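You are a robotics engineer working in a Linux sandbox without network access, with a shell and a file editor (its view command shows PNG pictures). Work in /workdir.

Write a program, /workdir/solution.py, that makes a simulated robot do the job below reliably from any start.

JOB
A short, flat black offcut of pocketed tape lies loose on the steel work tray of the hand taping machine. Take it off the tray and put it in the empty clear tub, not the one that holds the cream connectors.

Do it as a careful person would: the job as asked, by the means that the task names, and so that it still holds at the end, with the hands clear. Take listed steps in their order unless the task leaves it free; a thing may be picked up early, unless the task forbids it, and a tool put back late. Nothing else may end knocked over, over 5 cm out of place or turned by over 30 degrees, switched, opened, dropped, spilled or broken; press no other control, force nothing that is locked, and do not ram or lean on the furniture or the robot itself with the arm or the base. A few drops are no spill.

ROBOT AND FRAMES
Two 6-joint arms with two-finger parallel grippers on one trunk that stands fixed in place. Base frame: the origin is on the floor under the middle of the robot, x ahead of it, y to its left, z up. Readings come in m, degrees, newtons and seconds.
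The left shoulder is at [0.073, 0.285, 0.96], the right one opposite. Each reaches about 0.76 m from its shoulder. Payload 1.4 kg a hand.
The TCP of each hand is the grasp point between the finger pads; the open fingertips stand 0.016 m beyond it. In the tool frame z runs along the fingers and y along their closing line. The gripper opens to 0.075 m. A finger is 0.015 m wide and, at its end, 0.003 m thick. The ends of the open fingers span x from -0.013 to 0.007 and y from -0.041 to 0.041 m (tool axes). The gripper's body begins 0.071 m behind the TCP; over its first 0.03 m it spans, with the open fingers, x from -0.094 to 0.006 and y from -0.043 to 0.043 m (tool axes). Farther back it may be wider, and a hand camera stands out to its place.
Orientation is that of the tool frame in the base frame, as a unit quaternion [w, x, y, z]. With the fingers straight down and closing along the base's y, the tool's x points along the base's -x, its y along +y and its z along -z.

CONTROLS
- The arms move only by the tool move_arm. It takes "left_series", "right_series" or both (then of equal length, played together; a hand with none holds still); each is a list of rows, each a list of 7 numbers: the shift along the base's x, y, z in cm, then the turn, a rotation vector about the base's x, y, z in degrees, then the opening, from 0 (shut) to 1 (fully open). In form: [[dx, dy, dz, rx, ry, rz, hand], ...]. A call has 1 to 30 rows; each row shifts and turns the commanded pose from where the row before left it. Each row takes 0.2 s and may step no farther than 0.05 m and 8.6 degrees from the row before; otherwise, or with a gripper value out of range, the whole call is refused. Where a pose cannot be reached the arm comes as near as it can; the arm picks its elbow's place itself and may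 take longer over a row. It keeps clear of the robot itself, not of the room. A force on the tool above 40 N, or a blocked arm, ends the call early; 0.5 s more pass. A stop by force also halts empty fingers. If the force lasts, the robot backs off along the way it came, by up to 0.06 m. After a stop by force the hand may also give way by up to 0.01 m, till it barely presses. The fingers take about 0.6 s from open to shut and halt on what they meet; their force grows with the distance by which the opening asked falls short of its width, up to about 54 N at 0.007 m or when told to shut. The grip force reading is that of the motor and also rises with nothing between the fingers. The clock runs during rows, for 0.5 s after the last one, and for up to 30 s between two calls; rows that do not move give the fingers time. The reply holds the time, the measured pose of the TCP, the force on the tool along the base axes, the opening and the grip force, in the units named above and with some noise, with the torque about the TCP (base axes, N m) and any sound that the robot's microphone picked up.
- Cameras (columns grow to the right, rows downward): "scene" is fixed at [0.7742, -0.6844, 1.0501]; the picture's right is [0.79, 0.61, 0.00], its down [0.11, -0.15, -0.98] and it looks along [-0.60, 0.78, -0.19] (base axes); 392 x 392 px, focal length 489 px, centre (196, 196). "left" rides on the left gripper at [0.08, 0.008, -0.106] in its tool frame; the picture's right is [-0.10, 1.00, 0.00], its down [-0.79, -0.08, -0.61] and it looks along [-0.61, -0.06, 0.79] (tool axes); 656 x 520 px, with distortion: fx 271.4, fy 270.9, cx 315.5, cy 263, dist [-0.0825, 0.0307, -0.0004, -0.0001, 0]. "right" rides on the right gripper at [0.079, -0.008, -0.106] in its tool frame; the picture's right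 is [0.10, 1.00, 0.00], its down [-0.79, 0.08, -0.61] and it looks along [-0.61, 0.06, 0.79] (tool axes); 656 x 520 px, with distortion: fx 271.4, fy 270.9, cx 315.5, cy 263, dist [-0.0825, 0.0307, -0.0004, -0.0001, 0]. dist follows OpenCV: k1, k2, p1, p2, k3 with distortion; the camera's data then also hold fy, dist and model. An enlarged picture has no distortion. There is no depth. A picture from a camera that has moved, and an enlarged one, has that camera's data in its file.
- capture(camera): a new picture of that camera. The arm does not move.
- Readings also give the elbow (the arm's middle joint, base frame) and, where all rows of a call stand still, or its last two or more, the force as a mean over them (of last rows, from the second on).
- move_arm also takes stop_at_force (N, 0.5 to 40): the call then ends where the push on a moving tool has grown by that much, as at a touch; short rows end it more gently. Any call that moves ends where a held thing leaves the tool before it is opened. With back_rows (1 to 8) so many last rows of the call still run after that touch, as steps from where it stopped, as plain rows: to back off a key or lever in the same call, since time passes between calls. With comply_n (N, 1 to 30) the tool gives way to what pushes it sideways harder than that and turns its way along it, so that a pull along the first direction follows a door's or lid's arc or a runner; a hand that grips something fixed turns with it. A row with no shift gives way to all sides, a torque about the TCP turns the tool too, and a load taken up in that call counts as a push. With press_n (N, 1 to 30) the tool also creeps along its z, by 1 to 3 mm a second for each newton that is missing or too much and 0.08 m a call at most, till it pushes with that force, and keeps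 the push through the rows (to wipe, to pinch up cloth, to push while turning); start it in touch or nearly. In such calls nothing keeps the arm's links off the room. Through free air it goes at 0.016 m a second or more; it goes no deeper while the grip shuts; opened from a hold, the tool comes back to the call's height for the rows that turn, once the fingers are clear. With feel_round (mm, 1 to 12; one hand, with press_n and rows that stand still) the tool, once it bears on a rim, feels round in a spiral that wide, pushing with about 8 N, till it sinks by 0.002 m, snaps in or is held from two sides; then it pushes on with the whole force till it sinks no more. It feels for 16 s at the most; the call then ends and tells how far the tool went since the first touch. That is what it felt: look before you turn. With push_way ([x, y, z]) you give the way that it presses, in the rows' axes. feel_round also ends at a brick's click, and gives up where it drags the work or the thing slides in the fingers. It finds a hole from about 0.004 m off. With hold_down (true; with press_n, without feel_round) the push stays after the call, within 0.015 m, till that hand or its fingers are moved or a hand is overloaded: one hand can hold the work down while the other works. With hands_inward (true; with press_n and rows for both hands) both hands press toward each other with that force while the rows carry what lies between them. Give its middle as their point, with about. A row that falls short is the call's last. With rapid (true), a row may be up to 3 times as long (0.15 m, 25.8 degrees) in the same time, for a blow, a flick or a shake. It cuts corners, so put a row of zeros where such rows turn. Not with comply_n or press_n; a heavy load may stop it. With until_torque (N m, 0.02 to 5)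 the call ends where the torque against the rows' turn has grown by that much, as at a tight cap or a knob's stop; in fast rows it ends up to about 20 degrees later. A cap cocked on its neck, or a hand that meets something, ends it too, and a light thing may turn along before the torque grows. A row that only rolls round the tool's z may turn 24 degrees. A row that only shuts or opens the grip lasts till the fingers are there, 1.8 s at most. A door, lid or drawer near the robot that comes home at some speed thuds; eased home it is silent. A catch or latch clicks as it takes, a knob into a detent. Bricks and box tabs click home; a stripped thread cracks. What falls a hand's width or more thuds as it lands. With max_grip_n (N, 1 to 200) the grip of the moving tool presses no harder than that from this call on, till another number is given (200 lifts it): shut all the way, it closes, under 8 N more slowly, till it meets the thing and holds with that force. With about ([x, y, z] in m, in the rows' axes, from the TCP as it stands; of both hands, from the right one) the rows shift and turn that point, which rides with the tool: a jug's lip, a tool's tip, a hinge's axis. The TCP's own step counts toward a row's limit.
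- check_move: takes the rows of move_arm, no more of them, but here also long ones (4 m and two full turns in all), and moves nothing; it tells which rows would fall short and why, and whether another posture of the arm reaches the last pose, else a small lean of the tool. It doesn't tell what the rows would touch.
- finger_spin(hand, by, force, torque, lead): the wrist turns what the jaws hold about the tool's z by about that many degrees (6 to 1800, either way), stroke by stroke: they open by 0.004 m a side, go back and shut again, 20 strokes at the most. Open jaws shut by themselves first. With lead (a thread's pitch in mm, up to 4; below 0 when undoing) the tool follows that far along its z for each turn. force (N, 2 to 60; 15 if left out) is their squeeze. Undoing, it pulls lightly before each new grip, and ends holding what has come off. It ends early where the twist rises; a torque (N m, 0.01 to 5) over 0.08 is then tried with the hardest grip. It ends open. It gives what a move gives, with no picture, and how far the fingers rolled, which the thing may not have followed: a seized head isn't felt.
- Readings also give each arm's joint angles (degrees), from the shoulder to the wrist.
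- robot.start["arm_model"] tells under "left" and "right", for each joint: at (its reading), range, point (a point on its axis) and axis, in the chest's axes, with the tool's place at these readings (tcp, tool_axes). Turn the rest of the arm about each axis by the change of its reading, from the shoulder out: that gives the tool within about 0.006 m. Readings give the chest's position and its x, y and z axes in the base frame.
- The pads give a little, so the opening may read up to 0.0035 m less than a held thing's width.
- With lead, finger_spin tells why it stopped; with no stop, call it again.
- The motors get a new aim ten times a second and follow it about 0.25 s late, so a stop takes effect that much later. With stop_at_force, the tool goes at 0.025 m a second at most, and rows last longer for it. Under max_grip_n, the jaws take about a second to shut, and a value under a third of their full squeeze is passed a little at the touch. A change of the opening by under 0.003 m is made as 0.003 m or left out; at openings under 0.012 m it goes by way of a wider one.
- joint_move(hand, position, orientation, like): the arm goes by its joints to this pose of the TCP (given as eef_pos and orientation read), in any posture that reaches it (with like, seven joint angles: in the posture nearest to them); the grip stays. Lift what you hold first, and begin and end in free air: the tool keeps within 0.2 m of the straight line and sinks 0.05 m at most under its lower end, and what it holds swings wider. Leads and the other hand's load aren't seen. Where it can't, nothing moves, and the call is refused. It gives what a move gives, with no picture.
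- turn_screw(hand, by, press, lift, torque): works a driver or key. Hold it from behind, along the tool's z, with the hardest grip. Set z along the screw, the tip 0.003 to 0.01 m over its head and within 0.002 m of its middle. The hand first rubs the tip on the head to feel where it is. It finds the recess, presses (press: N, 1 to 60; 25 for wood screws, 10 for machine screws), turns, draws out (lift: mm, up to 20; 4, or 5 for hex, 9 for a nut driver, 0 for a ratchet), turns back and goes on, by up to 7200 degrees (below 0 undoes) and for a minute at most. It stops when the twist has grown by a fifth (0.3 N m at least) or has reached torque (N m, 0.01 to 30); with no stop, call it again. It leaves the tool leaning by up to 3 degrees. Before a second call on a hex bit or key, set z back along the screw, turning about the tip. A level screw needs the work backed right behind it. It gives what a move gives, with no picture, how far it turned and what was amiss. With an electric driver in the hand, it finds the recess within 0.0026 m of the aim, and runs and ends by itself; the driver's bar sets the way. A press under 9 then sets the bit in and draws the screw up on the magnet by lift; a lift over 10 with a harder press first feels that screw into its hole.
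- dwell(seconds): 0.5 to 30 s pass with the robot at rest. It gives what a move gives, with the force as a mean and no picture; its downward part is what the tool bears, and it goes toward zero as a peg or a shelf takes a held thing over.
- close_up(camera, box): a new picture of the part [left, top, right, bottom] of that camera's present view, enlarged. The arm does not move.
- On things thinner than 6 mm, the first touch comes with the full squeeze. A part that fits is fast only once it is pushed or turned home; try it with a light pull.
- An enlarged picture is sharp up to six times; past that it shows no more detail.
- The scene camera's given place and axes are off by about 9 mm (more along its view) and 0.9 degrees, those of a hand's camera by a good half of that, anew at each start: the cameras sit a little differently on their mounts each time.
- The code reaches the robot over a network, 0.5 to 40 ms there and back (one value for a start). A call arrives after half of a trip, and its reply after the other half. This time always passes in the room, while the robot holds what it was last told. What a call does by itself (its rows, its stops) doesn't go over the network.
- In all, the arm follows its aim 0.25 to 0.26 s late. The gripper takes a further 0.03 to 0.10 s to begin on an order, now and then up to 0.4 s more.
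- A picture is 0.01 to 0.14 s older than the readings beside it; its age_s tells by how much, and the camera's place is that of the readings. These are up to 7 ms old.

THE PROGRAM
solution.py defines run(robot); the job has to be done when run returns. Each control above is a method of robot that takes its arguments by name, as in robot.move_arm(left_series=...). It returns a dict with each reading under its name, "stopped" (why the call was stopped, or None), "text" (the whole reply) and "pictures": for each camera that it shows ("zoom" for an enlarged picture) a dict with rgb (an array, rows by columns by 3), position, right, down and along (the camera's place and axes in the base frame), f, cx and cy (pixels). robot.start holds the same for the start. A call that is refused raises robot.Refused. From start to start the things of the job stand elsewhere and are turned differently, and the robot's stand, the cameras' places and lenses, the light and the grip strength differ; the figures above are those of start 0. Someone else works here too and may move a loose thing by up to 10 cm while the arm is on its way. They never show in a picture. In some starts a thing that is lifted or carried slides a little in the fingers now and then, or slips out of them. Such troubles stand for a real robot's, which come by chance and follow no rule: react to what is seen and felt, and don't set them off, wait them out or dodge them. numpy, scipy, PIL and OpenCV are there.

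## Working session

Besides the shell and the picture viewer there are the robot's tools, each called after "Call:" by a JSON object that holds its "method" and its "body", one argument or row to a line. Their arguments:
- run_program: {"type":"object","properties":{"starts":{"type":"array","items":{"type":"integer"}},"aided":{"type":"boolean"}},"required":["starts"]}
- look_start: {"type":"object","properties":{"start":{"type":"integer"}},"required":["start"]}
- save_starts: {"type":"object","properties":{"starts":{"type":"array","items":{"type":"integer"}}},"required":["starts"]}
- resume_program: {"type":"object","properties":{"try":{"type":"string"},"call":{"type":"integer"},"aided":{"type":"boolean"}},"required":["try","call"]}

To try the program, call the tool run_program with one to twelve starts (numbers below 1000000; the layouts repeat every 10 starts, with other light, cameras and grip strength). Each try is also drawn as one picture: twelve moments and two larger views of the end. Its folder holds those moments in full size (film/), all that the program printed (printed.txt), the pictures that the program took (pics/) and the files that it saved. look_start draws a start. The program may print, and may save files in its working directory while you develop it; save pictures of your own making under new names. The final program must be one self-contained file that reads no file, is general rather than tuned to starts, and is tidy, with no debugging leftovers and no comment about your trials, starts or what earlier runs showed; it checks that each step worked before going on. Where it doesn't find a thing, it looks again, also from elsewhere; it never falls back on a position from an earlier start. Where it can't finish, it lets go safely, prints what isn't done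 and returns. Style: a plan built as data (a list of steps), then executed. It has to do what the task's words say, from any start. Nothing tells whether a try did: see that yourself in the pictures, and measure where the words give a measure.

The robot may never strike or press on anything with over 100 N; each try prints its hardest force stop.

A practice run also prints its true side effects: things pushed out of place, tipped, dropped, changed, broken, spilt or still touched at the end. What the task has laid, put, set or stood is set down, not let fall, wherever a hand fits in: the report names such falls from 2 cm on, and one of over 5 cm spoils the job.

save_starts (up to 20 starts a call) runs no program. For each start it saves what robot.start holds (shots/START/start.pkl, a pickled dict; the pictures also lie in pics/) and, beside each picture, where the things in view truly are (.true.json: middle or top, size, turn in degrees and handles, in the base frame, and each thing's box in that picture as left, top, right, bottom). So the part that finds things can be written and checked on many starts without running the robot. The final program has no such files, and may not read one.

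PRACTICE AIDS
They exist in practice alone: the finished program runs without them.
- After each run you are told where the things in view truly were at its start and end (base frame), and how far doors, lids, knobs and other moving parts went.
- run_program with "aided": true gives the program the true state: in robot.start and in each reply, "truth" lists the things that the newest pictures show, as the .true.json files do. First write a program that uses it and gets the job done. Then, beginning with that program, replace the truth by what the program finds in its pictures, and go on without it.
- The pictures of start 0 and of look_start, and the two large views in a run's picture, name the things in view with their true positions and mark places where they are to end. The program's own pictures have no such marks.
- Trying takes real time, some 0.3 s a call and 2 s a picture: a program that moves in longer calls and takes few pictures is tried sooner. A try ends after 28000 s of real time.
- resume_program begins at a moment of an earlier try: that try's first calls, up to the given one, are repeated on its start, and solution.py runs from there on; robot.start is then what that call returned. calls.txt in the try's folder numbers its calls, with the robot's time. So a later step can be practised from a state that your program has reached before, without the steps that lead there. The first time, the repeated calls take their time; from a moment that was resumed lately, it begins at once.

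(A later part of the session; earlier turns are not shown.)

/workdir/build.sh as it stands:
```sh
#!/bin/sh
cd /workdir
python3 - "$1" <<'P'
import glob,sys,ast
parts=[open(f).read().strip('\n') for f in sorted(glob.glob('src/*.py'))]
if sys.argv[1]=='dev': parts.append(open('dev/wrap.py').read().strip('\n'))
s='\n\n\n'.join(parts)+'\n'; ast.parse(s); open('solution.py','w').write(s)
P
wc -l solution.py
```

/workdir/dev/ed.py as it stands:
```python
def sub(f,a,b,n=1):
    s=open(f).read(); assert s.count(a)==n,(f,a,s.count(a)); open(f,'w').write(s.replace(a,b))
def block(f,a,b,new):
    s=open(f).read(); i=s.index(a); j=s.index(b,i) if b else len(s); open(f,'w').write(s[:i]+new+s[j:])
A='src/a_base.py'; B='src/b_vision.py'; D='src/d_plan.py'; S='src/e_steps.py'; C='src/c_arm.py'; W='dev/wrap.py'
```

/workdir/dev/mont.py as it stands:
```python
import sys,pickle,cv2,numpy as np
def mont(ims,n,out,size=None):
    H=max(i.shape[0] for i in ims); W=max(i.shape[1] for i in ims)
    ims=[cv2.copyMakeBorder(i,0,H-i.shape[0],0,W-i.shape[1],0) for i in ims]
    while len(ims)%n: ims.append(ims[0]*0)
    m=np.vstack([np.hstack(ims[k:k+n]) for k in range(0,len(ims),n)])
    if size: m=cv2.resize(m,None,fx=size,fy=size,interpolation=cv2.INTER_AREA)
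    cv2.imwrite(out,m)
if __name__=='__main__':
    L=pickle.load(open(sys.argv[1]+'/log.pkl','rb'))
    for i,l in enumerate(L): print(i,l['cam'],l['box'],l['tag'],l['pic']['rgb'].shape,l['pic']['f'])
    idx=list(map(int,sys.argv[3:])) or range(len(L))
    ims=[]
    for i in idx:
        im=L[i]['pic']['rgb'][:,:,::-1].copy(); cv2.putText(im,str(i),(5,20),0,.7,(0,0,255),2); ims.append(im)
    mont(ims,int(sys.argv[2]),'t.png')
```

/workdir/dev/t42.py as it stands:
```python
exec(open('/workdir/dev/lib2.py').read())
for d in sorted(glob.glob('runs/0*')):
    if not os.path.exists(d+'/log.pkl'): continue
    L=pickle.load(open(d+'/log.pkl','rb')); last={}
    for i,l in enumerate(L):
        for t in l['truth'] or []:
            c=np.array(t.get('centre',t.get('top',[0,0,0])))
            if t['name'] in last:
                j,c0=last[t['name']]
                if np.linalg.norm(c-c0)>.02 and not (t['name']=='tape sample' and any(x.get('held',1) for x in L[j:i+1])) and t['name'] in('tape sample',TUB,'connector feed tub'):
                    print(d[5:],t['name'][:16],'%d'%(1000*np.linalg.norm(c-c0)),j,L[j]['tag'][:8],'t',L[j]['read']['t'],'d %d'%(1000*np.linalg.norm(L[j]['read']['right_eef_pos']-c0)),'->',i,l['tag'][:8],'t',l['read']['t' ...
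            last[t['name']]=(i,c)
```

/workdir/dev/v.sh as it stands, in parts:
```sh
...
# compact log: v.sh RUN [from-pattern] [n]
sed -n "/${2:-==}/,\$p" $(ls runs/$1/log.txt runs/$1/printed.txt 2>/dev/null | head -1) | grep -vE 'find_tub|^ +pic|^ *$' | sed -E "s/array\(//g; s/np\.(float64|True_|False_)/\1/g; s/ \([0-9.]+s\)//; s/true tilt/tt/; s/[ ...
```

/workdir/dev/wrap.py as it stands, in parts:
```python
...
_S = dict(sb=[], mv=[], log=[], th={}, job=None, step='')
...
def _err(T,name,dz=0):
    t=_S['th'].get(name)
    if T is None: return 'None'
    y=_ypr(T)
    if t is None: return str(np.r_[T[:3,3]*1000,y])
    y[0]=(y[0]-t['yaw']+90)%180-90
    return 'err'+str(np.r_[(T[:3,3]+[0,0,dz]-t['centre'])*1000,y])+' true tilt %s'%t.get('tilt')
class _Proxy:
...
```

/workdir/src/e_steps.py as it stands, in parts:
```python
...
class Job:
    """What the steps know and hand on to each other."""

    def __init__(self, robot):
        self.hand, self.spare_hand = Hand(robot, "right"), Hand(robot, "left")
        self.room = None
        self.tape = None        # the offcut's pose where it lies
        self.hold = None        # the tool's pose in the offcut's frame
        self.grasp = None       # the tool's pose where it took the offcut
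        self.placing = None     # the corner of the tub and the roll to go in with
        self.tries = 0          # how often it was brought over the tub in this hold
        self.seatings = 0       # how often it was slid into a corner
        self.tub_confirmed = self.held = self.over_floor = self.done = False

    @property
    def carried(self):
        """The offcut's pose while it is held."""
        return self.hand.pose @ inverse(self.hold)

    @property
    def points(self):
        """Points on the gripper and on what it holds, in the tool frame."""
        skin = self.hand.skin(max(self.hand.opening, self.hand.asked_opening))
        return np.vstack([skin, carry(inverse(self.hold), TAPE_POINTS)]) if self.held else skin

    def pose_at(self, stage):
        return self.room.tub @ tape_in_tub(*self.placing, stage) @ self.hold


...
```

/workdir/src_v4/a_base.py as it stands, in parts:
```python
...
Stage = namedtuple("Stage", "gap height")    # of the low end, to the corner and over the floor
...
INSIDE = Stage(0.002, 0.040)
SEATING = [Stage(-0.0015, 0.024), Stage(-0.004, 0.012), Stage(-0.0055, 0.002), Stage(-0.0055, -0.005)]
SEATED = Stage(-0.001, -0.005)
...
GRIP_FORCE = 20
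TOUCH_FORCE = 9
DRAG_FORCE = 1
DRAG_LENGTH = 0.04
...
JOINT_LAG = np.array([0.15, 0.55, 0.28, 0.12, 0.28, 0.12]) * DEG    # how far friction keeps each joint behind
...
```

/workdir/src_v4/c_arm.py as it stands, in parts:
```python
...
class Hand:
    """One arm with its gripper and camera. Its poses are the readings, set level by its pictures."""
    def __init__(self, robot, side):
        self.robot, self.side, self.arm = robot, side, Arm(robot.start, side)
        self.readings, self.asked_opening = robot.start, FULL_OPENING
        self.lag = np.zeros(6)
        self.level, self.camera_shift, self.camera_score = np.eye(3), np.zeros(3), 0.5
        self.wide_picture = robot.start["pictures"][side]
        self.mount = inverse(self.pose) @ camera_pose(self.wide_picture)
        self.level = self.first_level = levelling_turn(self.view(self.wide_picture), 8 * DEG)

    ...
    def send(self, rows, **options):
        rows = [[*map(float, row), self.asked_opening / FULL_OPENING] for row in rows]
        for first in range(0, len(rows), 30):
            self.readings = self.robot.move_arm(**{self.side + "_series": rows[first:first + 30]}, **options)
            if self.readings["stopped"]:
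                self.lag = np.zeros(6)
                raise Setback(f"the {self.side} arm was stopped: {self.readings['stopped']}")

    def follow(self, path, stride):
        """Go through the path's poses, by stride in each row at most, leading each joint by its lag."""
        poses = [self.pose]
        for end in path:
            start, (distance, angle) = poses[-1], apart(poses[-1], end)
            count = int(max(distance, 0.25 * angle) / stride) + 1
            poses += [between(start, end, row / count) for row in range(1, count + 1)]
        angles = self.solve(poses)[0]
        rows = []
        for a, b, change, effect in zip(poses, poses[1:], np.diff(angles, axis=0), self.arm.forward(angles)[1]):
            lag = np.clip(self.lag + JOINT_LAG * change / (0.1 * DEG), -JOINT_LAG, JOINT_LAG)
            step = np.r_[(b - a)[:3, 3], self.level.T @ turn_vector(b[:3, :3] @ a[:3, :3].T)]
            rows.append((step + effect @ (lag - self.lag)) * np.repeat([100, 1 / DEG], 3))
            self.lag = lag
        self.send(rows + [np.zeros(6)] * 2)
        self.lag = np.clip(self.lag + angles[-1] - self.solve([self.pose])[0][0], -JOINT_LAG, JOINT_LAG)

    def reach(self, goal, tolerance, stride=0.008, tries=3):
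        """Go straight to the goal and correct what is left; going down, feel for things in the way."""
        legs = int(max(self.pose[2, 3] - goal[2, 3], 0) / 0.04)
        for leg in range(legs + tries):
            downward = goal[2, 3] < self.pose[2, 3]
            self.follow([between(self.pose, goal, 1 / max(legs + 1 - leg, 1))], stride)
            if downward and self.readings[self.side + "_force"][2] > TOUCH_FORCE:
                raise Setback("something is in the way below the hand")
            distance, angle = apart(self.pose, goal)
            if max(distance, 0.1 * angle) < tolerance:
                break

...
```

```bash
cd /workdir && sed -E "s/array\(//g; s/np\.(float64|True_|False_)/\1/g; s/  +/ /g; s/ \([0-9.]+s\)//; s/true tilt/tt/; s/[']//g; s/ w [0-9.]+ [0-9.]+//" runs/019_start90/log.txt | cut -c1-160 | head -60; python3 dev/t42.py | grep 019
```

```text
level [-0.9 4.6 -2.9]
== find the machine
== park the left hand
 mv l 14 t=3.9 cmd [-52.5 252.1 13.2] [-1.8 -3.9 -1.2] pos [ 221.3 250. 1004.2] F [1.9, -1.2, 1.7] 
== survey the tray
 mv r 15 t=7.4 cmd [101. 179.3 -74.2] [-0. -3.9 3.1] pos [391.8 -90.2 952.9] F [-4.2, -3.9, -1.3] 
 pic 0 None
 pic 1 [154, 48, 482, 308]
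 find_tape (err[-1.7 19.3 -3.8 -0.2 1.4 -0.3] tt 0, 0.73 1.00)
 find_tub (err[-2.5 18.8 8.3 -0.1 -1.3 0.6] tt 0, 0.53 0.90)
 find_tub (err[-1.4 18.5 -4. -1.2 -0.4 -0.3] tt 0, 0.62 0.89)
 pic 2 [160, 149, 357, 305]
 mv r 14 t=14.4 cmd [ -4.4 159.2 11.3] [12.4 -9.6 1. ] pos [388. 69. 966.2] F [-2.2, -3.9, -1.4] 
 pic 3 None
 pic 4 [50, 0, 443, 311]
 find_tub (err[-6.5 28. -5.3 -0.7 -2.1 0.2] tt 0, 0.63 0.66)
 pic 5 [0, 109, 202, 269]
== choose a hold
 best_hold ([-10.5, 0. , 13. ]), [ 0., 0., 180.]))
== approach the offcut
 mv r 28 t=23.6 cmd [ -10. -217. -142.] [-30. -3.5 102.7] pos [ 376.8 -145. 816.4] F [1.6, 2.8, -1.0] 
 pic 6 None
 find_tub (err[-1.3 16.8 0. -0.5 -1.2 0.6] tt 0, 0.65 0.66)
== line up over the offcut
 pic 7 [118, 0, 518, 316]
 find_tape (err[-0.5 17.3 1.3 -0.4 2. -0.2] tt 0, 0.67 1.00)
 see_tape_again (tip in tape, [-12.6, 0.9, 60. ]), cam, [ 1.4, -1.3, 1.6]), float64(0.74))
 mv r 6 t=26.3 cmd [ -2.6 -4.2 -34.4] [-1. 0.1 0.3] pos [ 376.8 -146.4 790.7] F [0.7, 0.0, 1.5] 
 pic 8 [125, 0, 533, 323]
 find_tape (err[-0.8 16.2 0.7 -0.4 2.1 -0.2] tt 0, 0.60 1.00)
 see_tape_again (tip in tape, [-12.2, 1.3, 35. ]), cam, [ 1.4, -1.3, 1.6]), float64(0.74))
 mv r 5 t=28.2 cmd [ -0.6 -2.3 -18. ] [-0.6 -0.1 -0.2] pos [ 376. -150. 772.4] F [-0.4, 0.3, 0.8] 
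 pic 9 [115, 0, 552, 346]
 find_tape (err[-1. 16. 0.6 -0.4 2. -0.3] tt 0, 0.56 1.00)
 see_tape_again (tip in tape, [-8.8, -0.3, 16.8]), cam, [ 1.4, -1.3, 1.6]), float64(0.74))
== grip the offcut
 mv r 9 t=30.9 cmd [ -0.3 -0.5 -26.5] [ 0.5 0.3 -0.4] pos [ 372.8 -152.8 753.3] F [-6.0, -2.9, 9.9] 
 mv r 4 t=32.3 cmd [ 3.1 4.2 -3.6] [ 0.9 -0.7 0.2] pos [ 373. -152.3 753. ] F [-6.0, -1.6, 11.7] 
 mv r 3 t=35.4 cmd [0. 0. 0.] [0. 0. 0.] pos [ 377.5 -149.9 753.2] F [-4.5, -0.6, 10.1] 
== lift the offcut
 mv r 9 t=37.7 cmd [ 5.9 3.9 90.4] [ 0.8 -1.2 -0. ] pos [ 381.1 -147. 823.3] F [0.2, 1.3, -1.9] 
 mv r 4 t=39.1 cmd [-3.7 -2.7 12.3] [-1.1 0.5 -0.1] pos [ 377.6 -148.6 834.9] F [1.5, 1.5, -1.8] 
 pic 10 [124, 0, 589, 368]
 find_tape (err[-0.3 15.6 1.3 -0.7 3.1 -0.1] tt 1, 0.45 0.85)
== carry it to the empty tub
 choose_placing ([1, 1]), -4, yaw, -57, hold, [-10.1, -0.6, 15.1]), [ -0. , -3.2, 180. ]))
 sighting_poses (16, [20.6, -2.6, 37. ]), [122.9, 16. , -4. ]))
 mv r 30 t=46.3 cmd [85.2 20.4 34.4] [ 17.7 -15.1 -146.5] pos [ 462.3 -124.6 876.9] F [-2.8, -1.7, -0.7] 
 mv r 5 t=47.8 cmd [19.8 0.3 5.9] [ 2.9 -2.5 -14.4] pos [ 482.8 -124.3 882.9] F [-5.5, -2.0, -0.1] 
 pic 11 [96, 0, 552, 361]
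 find_tape (err[-0.9 6.8 4.8 -0.8 15.6 -4.5] tt 17, 0.65 0.85)
 look_into_tub (low wall 12.5 z 111.9 | high wall -11.8 z 154.8..162.3 | ypr [27.7 15.6 -4.3], tip, [-8.7, -0.6, -1.1]), [ -0. , -3.3, 180. ]))
 find_tub (err[-0.6 8.3 2.9 -0.4 -0.5 0.3] tt 0, 0.61 0.71)
== lower one end into the tub
 mv r 6 t=50.6 cmd [ 19.9 -43.7 -23.6] [0.3 0.8 0.1] pos [ 506.4 -169.4 862.7] F [-0.9, 0.5, 0.5] 
 mv r 9 t=52.9 cmd [ -7.2 6. -36.8] [-0.6 0.1 0.1] pos [ 499.7 -163.6 826.9] F [-0.2, -0.5, 1.8] 
 pic 12 [131, 0, 587, 361]
 find_tape (err[ 0.1 7.4 4.8 -0.3 16. -4.3] tt 16, 0.63 0.85)
 look_into_tub (low wall -9.3 z 44.9 | high wall 2.5 z 88.9..96.3 | ypr [27.2 16. -4.2], tip, [-8.7, -0.6, -1. ]), [ -0. , -3.3, 180. ]))
 find_tub (err[ 0.8 7.6 4. 0.4 -0.2 -0.3] tt 0, 0.58 0.66)
019_start61 tape sample 60 4 line up  t 17.5 d 88 -> 5 line up  t 20.6 d 61
019_start91 tape sample 55 2 survey t t 6.2 d 215 -> 3 approach t 17.0 d 86
```

```bash
cd /workdir && sed -E "s/array\(//g; s/np\.(float64|True_|False_)/\1/g; s/  +/ /g; s/ \([0-9.]+s\)//; s/true tilt/tt/; s/[']//g; s/ w [0-9.]+ [0-9.]+//" runs/019_start90/log.txt | cut -c1-160 | tail -n +61;  python3 dev/mont.py runs/019_start90 2 2 12 13 14 >/dev/null; python3 - <<'E'
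import pickle
L=pickle.load(open('/workdir/runs/019_start90/log.pkl','rb'))
for i,l in enumerate(L):
    print(i,l['tag'][:8],[(t['centre'],t['yaw'],t.get('tilt')) for t in l['truth'] if t['name'] in('tape sample','near hand taper reject tub')])
E
```

```text
== seat it under the rim
 mv r 6 t=55.4 cmd [ -5.5 3.8 -17.3] [-0.2 0.2 0.7] pos [ 493.4 -161.1 807.7] F [-3.0, -0.3, 0.6] 
 mv r 5 t=57.0 cmd [ -2.8 3.1 -12.7] [ 0.1 -0.1 -0.2] pos [ 495. -157.9 800. ] F [1.9, 0.1, 3.7] 
 mv r 5 t=58.5 cmd [ -6.1 1.8 -14.4] [ 0.4 0.6 -0.2] pos [ 497.1 -159.9 795.9] F [3.7, 0.9, 7.9] 
 mv r 6 t=60.2 cmd [ -7.1 3.7 -14.5] [2.3 1.8 0.1] pos [ 498.2 -159.5 794.5] F [-0.5, 1.0, 13.0] 
Setback in seat it under the rim: something is in the way below the hand
 mv r 8 t=62.3 cmd [ 5.5 1.7 82.1] [ 0.4 -1.4 0. ] pos [ 477.4 -151.1 835. ] F [-0.5, 0.5, -2.5] 
 mv r 6 t=64.1 cmd [20.5 -7.6 30.8] [-3.7 -5.4 -0.8] pos [ 497.8 -157.2 865.8] F [0.6, 0.0, -1.7] 
== carry it to the empty tub
 choose_placing ([1, 1]), 8, yaw, -57, hold, [-10.1, -0.6, 14.9]), [ -0. , -3.3, 180. ]))
 sighting_poses (15, [28.8, 1.2, 8.2]), [123.5, 16. , 8. ]))
 mv r 9 t=66.7 cmd [ -8.6 15.6 -11.6] [-5.7 12.6 -3.5] pos [ 493.4 -141.9 866.5] F [-6.5, -2.4, -1.4] 
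 pic 13 [135, 0, 591, 361]
 find_tape (err[-1.7 8.4 1.6 0.1 16.8 7. ] tt 18, 0.65 0.85)
 look_into_tub (low wall 10.0 z 82.5 | high wall -10.3 z 128.8..137.4 | ypr [27.1 16.8 7.4], tip, [-8.7, -0.6, -1.1]), [ 0. , -3.5, 180. ]))
 find_tub (err[-2.2 10.2 0.8 0.5 -0.9 0.3] tt 0, 0.70 0.67)
== lower one end into the tub
 mv r 6 t=69.3 cmd [ 1.3 -14.7 0.7] [1.4 0.3 3.6] pos [ 493.5 -156.4 858.4] F [4.6, 2.2, -0.2] 
 mv r 8 t=71.4 cmd [-10.8 7. -42.7] [-0. 0.9 0.2] pos [ 482.7 -153. 819.2] F [-1.3, -0.6, 0.0] 
 pic 14 [162, 0, 656, 390]
 find_tape (err[-2.1 8.1 1.4 -0. 15.3 8.3] tt 17, 0.57 0.85)
 look_into_tub (low wall -4.5 z 40.0 | high wall 2.9 z 82.3..91.5 | ypr [27.4 15.3 8.5], tip, [-8.7, -0.6, -1.1]), [ -0. , -3.4, 180. ]))
 find_tub (err[-1.5 8.1 0.1 -0.1 0.2 0.2] tt 0, 0.64 0.63)
== seat it under the rim
 mv r 5 t=73.8 cmd [ -3.5 4. -15. ] [-0.5 -0.4 -0.2] pos [ 482.5 -145.3 811.7] F [0.2, -0.6, 1.1] 
 mv r 6 t=75.5 cmd [ -4.5 1.1 -15.9] [-0.2 0.2 -0. ] pos [ 478.2 -145.3 795.2] F [-1.1, -0.8, 2.1] 
 mv r 4 t=76.8 cmd [ -3.6 0.2 -11.7] [-0.3 0.6 -0.1] pos [ 474.1 -144.4 784.4] F [-4.1, -3.4, 1.3] 
 mv r 4 t=78.2 cmd [ 3.4 0.5 -5.6] [ 0.7 -0.2 -0. ] pos [ 476.9 -144.4 782.5] F [-4.7, -1.5, 2.5] 
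 pic 15 [125, 0, 650, 416]
 find_tape (err[-1.6 8.6 -0.3 -0.3 16.1 7.8] tt 18, 0.57 0.85)
 look_into_tub (low wall 3.3 z 2.6 | high wall -5.6 z 47.0..55.9 | ypr [27.5 16.1 8. ], tip, [-8.7, -0.6, -1.1]), [ -0.1, -3.4, 180. ]))
== release it
 mv r 3 t=79.8 cmd [0. 0. 0.] [0. 0. 0.] pos [ 479.8 -142.8 782.5] F [-1.9, -1.1, 2.8] 
 mv r 9 t=82.2 cmd [ 3. 1.1 89.3] [ 0.3 -0.9 0. ] pos [ 475.6 -144.3 853.4] F [1.8, 0.5, -1.8] 
 mv r 3 t=83.3 cmd [4.7 1.4 9.6] [ 0.1 -1.8 0.1] pos [ 478.8 -142.9 862.5] F [-0.2, -1.0, -1.7] 
== check that it lies in the tub
 pic 16 [188, 0, 563, 297]
 find_tape (err[-1.1 8.2 2.2 0.3 13.7 0.5] tt 14, 0.60 1.00)
 find_tape (err[ -0.7 8.2 1.7 0.4 -14.3 12.6] tt 14, 0.58 1.00)
 find_tape (err[ 2. 3.9 2.1 -1.3 17.4 0.3] tt 14, 0.35 1.00)
 find_tape (err[-1.2 7.7 1.6 0.3 14.3 11.1] tt 14, 0.58 1.00)
 find_tub (err[-0.1 8.2 1.3 -0. 0.5 -0.5] tt 0, 0.70 0.74)
 lies_in (True_, low wall -1.0 z 5.0 | high wall -0.8 z 42.8..48.9 | ypr [29.3 13.7 0.5])
 seen_in_tub True
 mv r 14 t=88.5 cmd [-102.3 51.4 95.1] [ 9.7 8.1 55.5] pos [383.1 -89.7 962.3] F [4.4, 2.6, 0.6] 
Done: the offcut lies in the empty tub.
0 survey t [([0.38, -0.175, 0.739], -73.0, 0), ([0.492, -0.16, 0.766], 96.0, 0)]
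1 survey t [([0.38, -0.175, 0.739], -73.0, 0), ([0.492, -0.16, 0.766], 96.0, 0)]
2 survey t [([0.38, -0.175, 0.739], -73.0, 0), ([0.492, -0.16, 0.766], 96.0, 0)]
3 survey t [([0.38, -0.175, 0.739], -73.0, 0), ([0.492, -0.16, 0.766], 96.0, 0)]
4 survey t [([0.38, -0.175, 0.739], -73.0, 0), ([0.492, -0.16, 0.766], 96.0, 0)]
5 survey t [([0.38, -0.175, 0.739], -73.0, 0), ([0.492, -0.16, 0.766], 96.0, 0)]
6 approach [([0.38, -0.175, 0.739], -73.0, 0), ([0.492, -0.16, 0.766], 96.0, 0)]
7 line up  [([0.38, -0.175, 0.739], -73.0, 0), ([0.492, -0.16, 0.766], 96.0, 0)]
8 line up  [([0.38, -0.175, 0.739], -73.0, 0), ([0.492, -0.16, 0.766], 96.0, 0)]
9 line up  [([0.38, -0.175, 0.739], -73.0, 0), ([0.492, -0.16, 0.766], 96.0, 0)]
10 lift the [([0.381, -0.173, 0.818], -73.0, 1), ([0.492, -0.16, 0.766], 96.0, 0)]
11 carry it [([0.481, -0.126, 0.861], 124.0, 17), ([0.492, -0.16, 0.766], 96.0, 0)]
12 lower on [([0.497, -0.166, 0.805], 123.0, 16), ([0.492, -0.16, 0.766], 96.0, 0)]
13 carry it [([0.49, -0.147, 0.848], 123.0, 18), ([0.478, -0.151, 0.766], 99.0, 0)]
14 lower on [([0.479, -0.158, 0.801], 127.0, 17), ([0.478, -0.151, 0.766], 99.0, 0)]
15 seat it  [([0.473, -0.15, 0.766], 127.0, 18), ([0.473, -0.148, 0.766], 100.0, 0)]
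16 check th [([0.475, -0.149, 0.762], 129.0, 14), ([0.473, -0.148, 0.766], 100.0, 0)]
```

View /workdir/t.png

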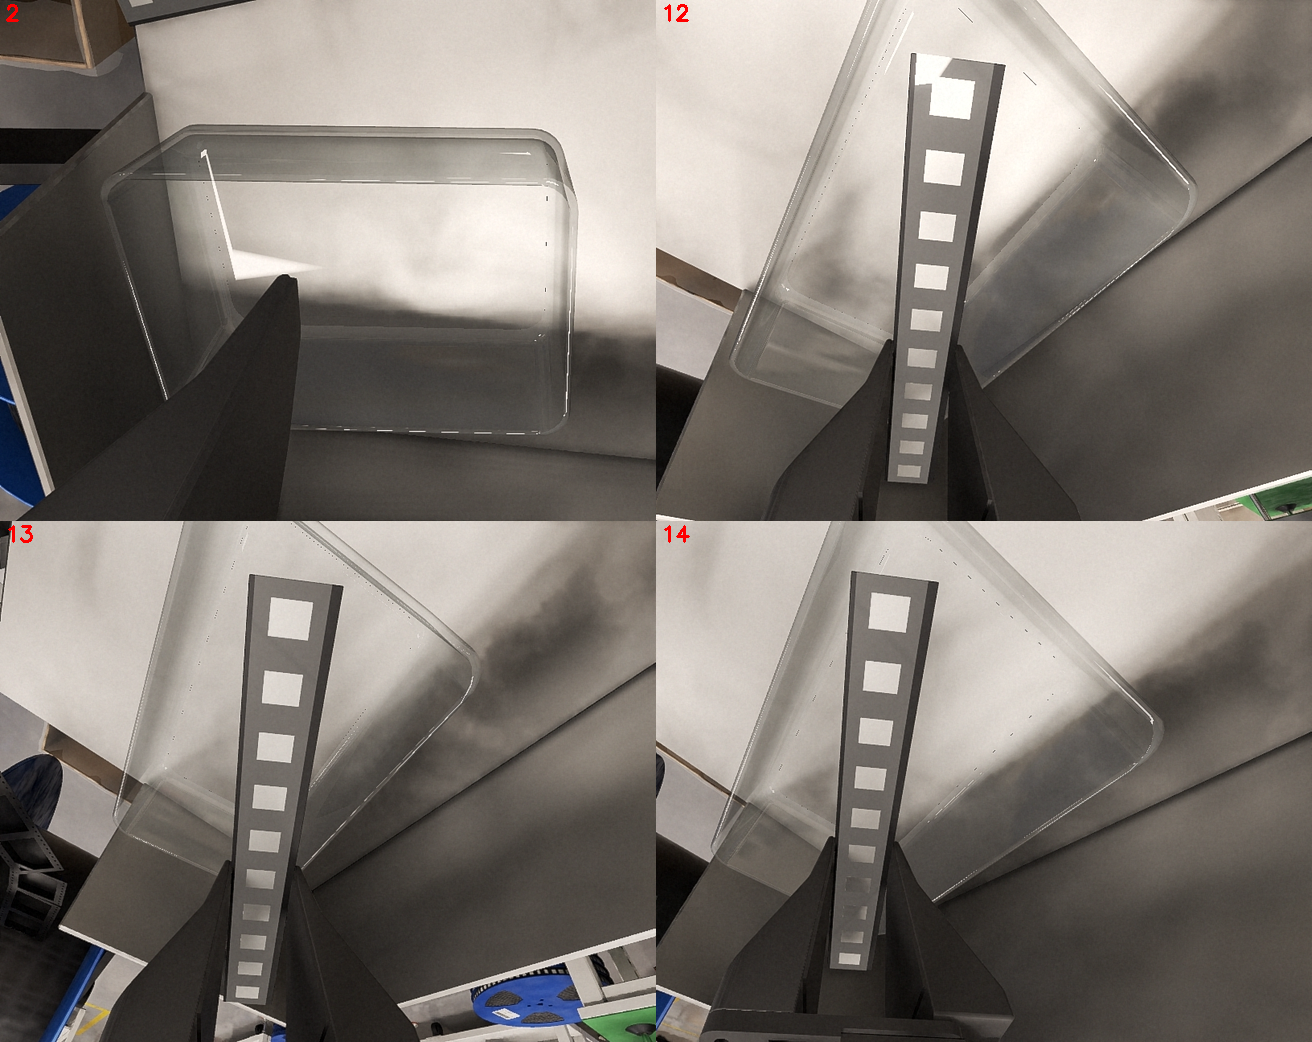

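```bash
cd /workdir && cat > /tmp/e4.py <<'E'
exec(open('dev/ed.py').read())
sub(A,"SEATING = [Stage(-0.0015, 0.024), Stage(-0.004, 0.012), Stage(-0.0055, 0.002), Stage(-0.0055, -0.005)]",
      "SEATING = [Stage(-0.002, 0.028), Stage(-0.0045, 0.017), Stage(-0.0055, 0.005), Stage(-0.0055, -0.005)]")
sub(A,"TOUCH_FORCE = 9\n","TOUCH_FORCE = 3\nBLOCKING_FORCE = 9\n")
sub(C,"""        self.lag = np.zeros(6)
        self.level,""","""        self.lag = np.zeros(6)       # how far each joint trails its command
        self.strain = np.zeros(3)    # how far the command lies beyond what the tool bears on
        self.level,""")
sub(C,"""    @property
    def camera(self):""","""    @property
    def upward_force(self):
        return self.readings[self.side + "_force"][2]

    @property
    def camera(self):""")
sub(C,"""                self.lag = np.zeros(6)
                raise""","""                self.lag, self.strain = np.zeros(6), np.zeros(3)
                raise""")
sub(C,"""-JOINT_LAG, JOINT_LAG)

    def reach""","""-JOINT_LAG, JOINT_LAG)
        self.strain = (self.strain + (poses[-1] - self.pose)[:3, 3]) * (self.upward_force > TOUCH_FORCE)

    def reach""")
sub(C,"""            if downward and self.readings[self.side + "_force"][2] > TOUCH_FORCE:
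""","""            if downward and self.upward_force > BLOCKING_FORCE:
                self.send([np.r_[-100 * self.strain / 4, 0, 0, 0]] * 4)
                self.strain = np.zeros(3)
""")
sub(W,"EARLY=0\n","""_reach=Hand.reach
def _r(h,goal,*a,**k):
    try: return _reach(h,goal,*a,**k)
    finally:
        if _S['step'][:4] in('seat','lowe'):
            j=_S['job']; print('   MISS',j.room.tub[:3,:3].T@(h.pose-goal)[:3,3]*np.r_[j.placing[0],1]*1000,'Fz',h.upward_force)
Hand.reach=_r
EARLY=0
""")
E
python3 /tmp/e4.py && ./build.sh dev
```

```text
1437 solution.py
```

Call:
{"method": "run_program", "body": {
  "starts": [90,92,93,94,95,96,97,98,99],
  "aided": true
}}

```text
start 90: the program ran to its end; ended at 104 s after 53 calls; force stops 0; side effects: none; picture: runs/020_start90/film.png
truly, at the start (base frame, m): tape sample middle [0.38, -0.175, 0.739], turned -73.0 degrees; near hand taper reject tub middle [0.492, -0.16, 0.766], turned 96.0 degrees; bent-pin connector middle [0.418, 0.045, 0.747], turned -83.0 degrees; near hand taper feed button middle [0.198, -0.09, 0.718], slid to -0.0 (shut 0.0, open 0.004); bent-pin connector middle [0.418, 0.083, 0.747], turned -84.0 degrees; connector middle [0.413, 0.124, 0.747], turned -84.0 degrees; connector feed tub middle [0.44, 0.105, 0.758], turned -86.0 degrees; bent-pin connector middle [0.469, 0.048, 0.747], turned -95.0 degrees; bent-pin connector middle [0.466, 0.087, 0.747], turned -91.0 degrees; connector middle [0.411, 0.163, 0.747], turned -77.0 degrees; connector middle [0.462, 0.128, 0.747], turned -86.0 degrees; connector middle [0.461, 0.166, 0.747], turned -77.0 degrees
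truly, at the end (base frame, m): tape sample middle [0.492, -0.16, 0.762], turned -56.0 degrees; near hand taper reject tub middle [0.493, -0.161, 0.766], turned 94.0 degrees; bent-pin connector middle [0.418, 0.045, 0.747], turned -83.0 degrees; bent-pin connector middle [0.469, 0.048, 0.747], turned -95.0 degrees; bent-pin connector middle [0.418, 0.083, 0.747], turned -84.0 degrees; bent-pin connector middle [0.466, 0.087, 0.747], turned -91.0 degrees; connector feed tub middle [0.44, 0.105, 0.758], turned -86.0 degrees; near hand taper feed button middle [0.198, -0.09, 0.718], slid to -0.0 (shut 0.0, open 0.004); connector middle [0.413, 0.124, 0.747], turned -84.0 degrees; connector middle [0.462, 0.128, 0.747], turned -86.0 degrees; connector middle [0.411, 0.163, 0.747], turned -77.0 degrees; connector middle [0.461, 0.166, 0.747], turned -77.0 degrees
truly, parts that move: near hand taper feed button slides from 0 (shut) to 4 (open) mm: -0 at the start, -0 to -0 on the way, -0 at the end; near hand taper heat dial turns from 0 (shut) to 210 (open) degrees: 140 at the start, 140 to 140 on the way, 140 at the end
SETBACKS ['something is in the way below the hand'] True

start 92: the program ran to its end; ended at 59 s after 35 calls; force stops 0; side effects: none; picture: runs/020_start92/film.png
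truly, at the start (base frame, m): tape sample middle [0.445, -0.024, 0.739], turned -64.0 degrees; near hand taper reject tub middle [0.58, 0.024, 0.766], turned 101.0 degrees; near hand taper feed button middle [0.248, -0.04, 0.718], slid to -0.0 (shut 0.0, open 0.004); bent-pin connector middle [0.468, 0.189, 0.747], turned -83.0 degrees; bent-pin connector middle [0.468, 0.227, 0.747], turned -84.0 degrees; connector middle [0.463, 0.268, 0.747], turned -84.0 degrees; connector feed tub middle [0.49, 0.249, 0.758], turned -86.0 degrees; bent-pin connector middle [0.519, 0.192, 0.747], turned -95.0 degrees; bent-pin connector middle [0.516, 0.231, 0.747], turned -91.0 degrees; connector middle [0.461, 0.307, 0.747], turned -77.0 degrees; connector middle [0.512, 0.272, 0.747], turned -86.0 degrees; connector middle [0.511, 0.31, 0.747], turned -77.0 degrees
truly, at the end (base frame, m): tape sample middle [0.579, 0.028, 0.762], turned -50.0 degrees; near hand taper reject tub middle [0.578, 0.029, 0.766], turned 101.0 degrees; bent-pin connector middle [0.468, 0.189, 0.747], turned -83.0 degrees; near hand taper feed button middle [0.248, -0.04, 0.718], slid to -0.0 (shut 0.0, open 0.004); bent-pin connector middle [0.519, 0.192, 0.747], turned -95.0 degrees; bent-pin connector middle [0.468, 0.227, 0.747], turned -84.0 degrees; bent-pin connector middle [0.516, 0.231, 0.747], turned -91.0 degrees; connector middle [0.463, 0.268, 0.747], turned -84.0 degrees; connector feed tub middle [0.49, 0.249, 0.758], turned -86.0 degrees; connector middle [0.461, 0.307, 0.747], turned -77.0 degrees; connector middle [0.512, 0.272, 0.747], turned -86.0 degrees; connector middle [0.511, 0.31, 0.747], turned -77.0 degrees
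truly, parts that move: near hand taper feed button slides from 0 (shut) to 4 (open) mm: -0 at the start, -0 to -0 on the way, -0 at the end
SETBACKS [] True

start 93: the program ran to its end; ended at 62 s after 35 calls; force stops 0; side effects: none; picture: runs/020_start93/film.png
truly, at the start (base frame, m): tape sample middle [0.432, -0.013, 0.739], turned 59.0 degrees; near hand taper reject tub middle [0.575, -0.046, 0.766], turned -93.0 degrees; near hand taper feed button middle [0.248, -0.04, 0.718], slid to -0.0 (shut 0.0, open 0.004); bent-pin connector middle [0.468, 0.119, 0.747], turned -83.0 degrees; bent-pin connector middle [0.468, 0.157, 0.747], turned -84.0 degrees; connector middle [0.463, 0.198, 0.747], turned -84.0 degrees; connector feed tub middle [0.49, 0.179, 0.758], turned -86.0 degrees; connector middle [0.461, 0.237, 0.747], turned -77.0 degrees; bent-pin connector middle [0.519, 0.122, 0.747], turned -95.0 degrees; bent-pin connector middle [0.516, 0.161, 0.747], turned -91.0 degrees; connector middle [0.512, 0.202, 0.747], turned -86.0 degrees; connector middle [0.511, 0.24, 0.747], turned -77.0 degrees
truly, at the end (base frame, m): tape sample middle [0.575, -0.044, 0.763], turned -65.0 degrees; near hand taper reject tub middle [0.574, -0.043, 0.766], turned -94.0 degrees; bent-pin connector middle [0.468, 0.119, 0.747], turned -83.0 degrees; bent-pin connector middle [0.519, 0.122, 0.747], turned -95.0 degrees; bent-pin connector middle [0.468, 0.157, 0.747], turned -84.0 degrees; bent-pin connector middle [0.516, 0.161, 0.747], turned -91.0 degrees; connector feed tub middle [0.49, 0.179, 0.758], turned -86.0 degrees; near hand taper feed button middle [0.248, -0.04, 0.718], slid to -0.0 (shut 0.0, open 0.004);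 connector middle [0.463, 0.198, 0.747], turned -84.0 degrees; connector middle [0.512, 0.202, 0.747], turned -86.0 degrees; connector middle [0.461, 0.237, 0.747], turned -77.0 degrees; connector middle [0.511, 0.24, 0.747], turned -77.0 degrees
truly, parts that move: near hand taper feed button slides from 0 (shut) to 4 (open) mm: -0 at the start, -0 to -0 on the way, -0 at the end
SETBACKS [] True

start 94: the program ran to its end; ended at 68 s after 37 calls; force stops 0; side effects: none; picture: runs/020_start94/film.png
truly, at the start (base frame, m): tape sample middle [0.45, -0.093, 0.739], turned -90.0 degrees; near hand taper reject tub middle [0.567, -0.099, 0.766], turned 104.0 degrees; near hand taper feed button middle [0.248, -0.09, 0.718], slid to -0.0 (shut 0.0, open 0.004); bent-pin connector middle [0.468, 0.057, 0.747], turned -83.0 degrees; bent-pin connector middle [0.468, 0.095, 0.747], turned -84.0 degrees; connector middle [0.463, 0.136, 0.747], turned -84.0 degrees; connector middle [0.461, 0.175, 0.747], turned -77.0 degrees; connector feed tub middle [0.49, 0.117, 0.758], turned -86.0 degrees; bent-pin connector middle [0.519, 0.06, 0.747], turned -95.0 degrees; bent-pin connector middle [0.516, 0.099, 0.747], turned -91.0 degrees; connector middle [0.512, 0.14, 0.747], turned -86.0 degrees; connector middle [0.511, 0.178, 0.747], turned -77.0 degrees
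truly, at the end (base frame, m): tape sample middle [0.567, -0.099, 0.762], turned 75.0 degrees; near hand taper reject tub middle [0.566, -0.101, 0.766], turned 105.0 degrees; bent-pin connector middle [0.468, 0.057, 0.747], turned -83.0 degrees; bent-pin connector middle [0.519, 0.06, 0.747], turned -95.0 degrees; bent-pin connector middle [0.468, 0.095, 0.747], turned -84.0 degrees; bent-pin connector middle [0.516, 0.099, 0.747], turned -91.0 degrees; connector feed tub middle [0.49, 0.117, 0.758], turned -86.0 degrees; near hand taper feed button middle [0.248, -0.09, 0.718], slid to -0.0 (shut 0.0, open 0.004); connector middle [0.463, 0.136, 0.747], turned -84.0 degrees; connector middle [0.512, 0.14, 0.747], turned -86.0 degrees; connector middle [0.461, 0.175, 0.747], turned -77.0 degrees; connector middle [0.511, 0.178, 0.747], turned -77.0 degrees; near hand taper sealing head middle [0.33, 0.58, 0.774], slid to -0.0 (shut 0.0, open 0.011)
truly, parts that move: near hand taper feed button slides from 0 (shut) to 4 (open) mm: -0 at the start, -0 to -0 on the way, -0 at the end; near hand taper sealing head slides from 0 (shut) to 11 (open) mm: -0 at the start, -0 to -0 on the way, -0 at the end
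SETBACKS [] True

start 95: the program ran to its end; ended at 109 s after 57 calls; force stops 0; side effects: none; picture: runs/020_start95/film.png
truly, at the start (base frame, m): tape sample middle [0.464, -0.087, 0.739], turned -105.0 degrees; near hand taper reject tub middle [0.579, -0.079, 0.766], turned -101.0 degrees; near hand taper feed button middle [0.248, -0.04, 0.718], slid to -0.0 (shut 0.0, open 0.004); bent-pin connector middle [0.468, 0.114, 0.747], turned -83.0 degrees; bent-pin connector middle [0.468, 0.152, 0.747], turned -84.0 degrees; connector middle [0.463, 0.193, 0.747], turned -84.0 degrees; connector feed tub middle [0.49, 0.174, 0.758], turned -86.0 degrees; bent-pin connector middle [0.519, 0.117, 0.747], turned -95.0 degrees; connector middle [0.461, 0.232, 0.747], turned -77.0 degrees; bent-pin connector middle [0.516, 0.156, 0.747], turned -91.0 degrees; connector middle [0.512, 0.197, 0.747], turned -86.0 degrees; connector middle [0.511, 0.235, 0.747], turned -77.0 degrees
truly, at the end (base frame, m): tape sample middle [0.549, -0.049, 0.762], turned -131.0 degrees; near hand taper reject tub middle [0.547, -0.05, 0.766], turned -102.0 degrees; bent-pin connector middle [0.468, 0.114, 0.747], turned -83.0 degrees; bent-pin connector middle [0.519, 0.117, 0.747], turned -95.0 degrees; bent-pin connector middle [0.468, 0.152, 0.747], turned -84.0 degrees; bent-pin connector middle [0.516, 0.156, 0.747], turned -91.0 degrees; connector feed tub middle [0.49, 0.174, 0.758], turned -86.0 degrees; near hand taper feed button middle [0.248, -0.04, 0.718], slid to -0.0 (shut 0.0, open 0.004); connector middle [0.463, 0.193, 0.747], turned -84.0 degrees; connector middle [0.512, 0.197, 0.747], turned -86.0 degrees; connector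 middle [0.461, 0.232, 0.747], turned -77.0 degrees; connector middle [0.511, 0.235, 0.747], turned -77.0 degrees
truly, parts that move: near hand taper feed button slides from 0 (shut) to 4 (open) mm: -0 at the start, -0 to -0 on the way, -0 at the end
SETBACKS ['the tub has moved', 'no hold on the offcut leaves the hand enough room'] True

start 96: the program ran to its end; ended at 61 s after 34 calls; force stops 0; side effects: none; picture: runs/020_start96/film.png
truly, at the start (base frame, m): tape sample middle [0.429, -0.084, 0.739], turned -63.0 degrees; near hand taper reject tub middle [0.556, -0.096, 0.766], turned -80.0 degrees; near hand taper feed button middle [0.248, -0.09, 0.718], slid to -0.0 (shut 0.0, open 0.004); bent-pin connector middle [0.468, 0.1, 0.747], turned -84.0 degrees; bent-pin connector middle [0.468, 0.062, 0.747], turned -83.0 degrees; connector middle [0.463, 0.141, 0.747], turned -84.0 degrees; connector middle [0.461, 0.18, 0.747], turned -77.0 degrees; connector feed tub middle [0.49, 0.122, 0.758], turned -86.0 degrees; bent-pin connector middle [0.516, 0.104, 0.747], turned -91.0 degrees; bent-pin connector middle [0.519, 0.065, 0.747], turned -95.0 degrees; connector middle [0.512, 0.145, 0.747], turned -86.0 degrees; connector middle [0.511, 0.183, 0.747], turned -77.0 degrees
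truly, at the end (base frame, m): tape sample middle [0.556, -0.099, 0.762], turned -109.0 degrees; near hand taper reject tub middle [0.554, -0.1, 0.766], turned -80.0 degrees; bent-pin connector middle [0.468, 0.062, 0.747], turned -83.0 degrees; bent-pin connector middle [0.519, 0.065, 0.747], turned -95.0 degrees; bent-pin connector middle [0.468, 0.1, 0.747], turned -84.0 degrees; bent-pin connector middle [0.516, 0.104, 0.747], turned -91.0 degrees; connector feed tub middle [0.49, 0.122, 0.758], turned -86.0 degrees; near hand taper feed button middle [0.248, -0.09, 0.718], slid to -0.0 (shut 0.0, open 0.004); connector middle [0.463, 0.141, 0.747], turned -84.0 degrees; connector middle [0.512, 0.145, 0.747], turned -86.0 degrees; connector middle [0.461, 0.18, 0.747], turned -77.0 degrees; connector middle [0.511, 0.183, 0.747], turned -77.0 degrees; near hand taper sealing head middle [0.33, 0.58, 0.774], slid to -0.0 (shut 0.0, open 0.011)
truly, parts that move: near hand taper feed button slides from 0 (shut) to 4 (open) mm: -0 at the start, -0 to -0 on the way, -0 at the end; near hand taper power switch turns from -25 (shut) to 25 (open) degrees: 25 at the start, 25 to 25 on the way, 25 at the end; near hand taper sealing head slides from 0 (shut) to 11 (open) mm: -0 at the start, -0 to -0 on the way, -0 at the end
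SETBACKS [] True

start 97: the program ran to its end; ended at 64 s after 37 calls; force stops 0; side effects: none; picture: runs/020_start97/film.png
truly, at the start (base frame, m): tape sample middle [0.381, -0.021, 0.739], turned -62.0 degrees; near hand taper reject tub middle [0.525, -0.048, 0.766], turned -93.0 degrees; bent-pin connector middle [0.418, 0.117, 0.747], turned -83.0 degrees; near hand taper feed button middle [0.198, -0.09, 0.718], slid to -0.0 (shut 0.0, open 0.004); bent-pin connector middle [0.418, 0.155, 0.747], turned -84.0 degrees; connector middle [0.413, 0.196, 0.747], turned -84.0 degrees; connector feed tub middle [0.44, 0.177, 0.758], turned -86.0 degrees; bent-pin connector middle [0.469, 0.12, 0.747], turned -95.0 degrees; connector middle [0.411, 0.235, 0.747], turned -77.0 degrees; bent-pin connector middle [0.466, 0.159, 0.747], turned -91.0 degrees; connector middle [0.462, 0.2, 0.747], turned -86.0 degrees; connector middle [0.461, 0.238, 0.747], turned -77.0 degrees
truly, at the end (base frame, m): tape sample middle [0.524, -0.05, 0.762], turned 58.0 degrees; near hand taper reject tub middle [0.522, -0.051, 0.766], turned -93.0 degrees; bent-pin connector middle [0.418, 0.117, 0.747], turned -83.0 degrees; bent-pin connector middle [0.469, 0.12, 0.747], turned -95.0 degrees; near hand taper feed button middle [0.198, -0.09, 0.718], slid to -0.0 (shut 0.0, open 0.004); connector middle [0.411, 0.235, 0.747], turned -77.0 degrees; bent-pin connector middle [0.418, 0.155, 0.747], turned -84.0 degrees; connector middle [0.413, 0.196, 0.747], turned -84.0 degrees; bent-pin connector middle [0.466, 0.159, 0.747], turned -91.0 degrees; connector feed tub middle [0.44, 0.177, 0.758], turned -86.0 degrees; connector middle [0.461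, 0.238, 0.747], turned -77.0 degrees; connector middle [0.462, 0.2, 0.747], turned -86.0 degrees; near hand taper sealing head middle [0.28, 0.58, 0.774], slid to -0.0 (shut 0.0, open 0.011); near hand taper power switch middle [0.467, 0.58, 0.915], turned to 25.0 degrees (shut -25.0, open 25.0); near hand taper heat dial middle [0.469, 0.57, 0.825], turned to 140.0 degrees (shut 0.0, open 210.0)
truly, parts that move: near hand taper feed button slides from 0 (shut) to 4 (open) mm: -0 at the start, -0 to -0 on the way, -0 at the end; near hand taper heat dial turns from 0 (shut) to 210 (open) degrees: 140 at the start, 140 to 140 on the way, 140 at the end; near hand taper sealing head slides from 0 (shut) to 11 (open) mm: -0 at the start, -0 to -0 on the way, -0 at the end; near hand taper power switch turns from -25 (shut) to 25 (open) degrees: 25 at the start, 25 to 25 on the way, 25 at the end
SETBACKS [] True

start 98: the program ran to its end; ended at 73 s after 39 calls; force stops 0; side effects: none; picture: runs/020_start98/film.png
truly, at the start (base frame, m): tape sample middle [0.462, -0.065, 0.739], turned -77.0 degrees; near hand taper reject tub middle [0.575, 0.023, 0.766], turned -93.0 degrees; near hand taper feed button middle [0.248, -0.04, 0.718], slid to -0.0 (shut 0.0, open 0.004); bent-pin connector middle [0.468, 0.188, 0.747], turned -83.0 degrees; bent-pin connector middle [0.468, 0.226, 0.747], turned -84.0 degrees; connector middle [0.463, 0.267, 0.747], turned -84.0 degrees; bent-pin connector middle [0.519, 0.191, 0.747], turned -95.0 degrees; connector feed tub middle [0.49, 0.248, 0.758], turned -86.0 degrees; bent-pin connector middle [0.516, 0.23, 0.747], turned -91.0 degrees; connector middle [0.461, 0.306, 0.747],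 turned -77.0 degrees; connector middle [0.512, 0.271, 0.747], turned -86.0 degrees; connector middle [0.511, 0.309, 0.747], turned -77.0 degrees
truly, at the end (base frame, m): tape sample middle [0.581, 0.014, 0.763], turned 118.0 degrees; near hand taper reject tub middle [0.583, 0.013, 0.766], turned -91.0 degrees; near hand taper feed button middle [0.248, -0.04, 0.718], slid to -0.0 (shut 0.0, open 0.004); bent-pin connector middle [0.468, 0.188, 0.747], turned -83.0 degrees; bent-pin connector middle [0.519, 0.191, 0.747], turned -95.0 degrees; bent-pin connector middle [0.468, 0.226, 0.747], turned -84.0 degrees; bent-pin connector middle [0.516, 0.23, 0.747], turned -91.0 degrees; connector middle [0.463, 0.267, 0.747], turned -84.0 degrees; connector feed tub middle [0.49, 0.248, 0.758], turned -86.0 degrees; connector middle [0.461, 0.306, 0.747], turned -77.0 degrees; connector middle [0.512, 0.271, 0.747], turned -86.0 degrees; connector middle [0.511, 0.309, 0.747], turned -77.0 degrees
truly, parts that move: near hand taper feed button slides from 0 (shut) to 4 (open) mm: -0 at the start, -0 to -0 on the way, -0 at the end
SETBACKS [] True

start 99: the program ran to its end; ended at 65 s after 34 calls; force stops 0; side effects: none; picture: runs/020_start99/film.png
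truly, at the start (base frame, m): tape sample middle [0.371, -0.092, 0.739], turned -72.0 degrees; near hand taper reject tub middle [0.516, -0.057, 0.766], turned -108.0 degrees; near hand taper feed button middle [0.198, -0.09, 0.718], slid to -0.0 (shut 0.0, open 0.004); bent-pin connector middle [0.418, 0.142, 0.747], turned -83.0 degrees; bent-pin connector middle [0.418, 0.18, 0.747], turned -84.0 degrees; bent-pin connector middle [0.469, 0.145, 0.747], turned -95.0 degrees; connector middle [0.413, 0.221, 0.747], turned -84.0 degrees; connector feed tub middle [0.44, 0.202, 0.758], turned -86.0 degrees; bent-pin connector middle [0.466, 0.184, 0.747], turned -91.0 degrees; connector middle [0.411, 0.26, 0.747], turned -77.0 degrees; connector middle [0.462, 0.225, 0.747], turned -86.0 degrees; connector middle [0.461, 0.263, 0.747], turned -77.0 degrees
truly, at the end (base frame, m): tape sample middle [0.516, -0.061, 0.762], turned 101.0 degrees; near hand taper reject tub middle [0.517, -0.063, 0.766], turned -109.0 degrees; near hand taper feed button middle [0.198, -0.09, 0.718], slid to -0.0 (shut 0.0, open 0.004); bent-pin connector middle [0.418, 0.142, 0.747], turned -83.0 degrees; bent-pin connector middle [0.469, 0.145, 0.747], turned -95.0 degrees; connector middle [0.411, 0.26, 0.747], turned -77.0 degrees; connector middle [0.413, 0.221, 0.747], turned -84.0 degrees; bent-pin connector middle [0.418, 0.18, 0.747], turned -84.0 degrees; connector feed tub middle [0.44, 0.202, 0.758], turned -86.0 degrees; bent-pin connector middle [0.466, 0.184, 0.747], turned -91.0 degrees; connector middle [0.461, 0.263, 0.747], turned -77.0 degrees; connector middle [0.462, 0.225, 0.747], turned -86.0 degrees
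truly, parts that move: near hand taper feed button slides from 0 (shut) to 4 (open) mm: -0 at the start, -0 to -0 on the way, -0 at the end
SETBACKS [] True
```

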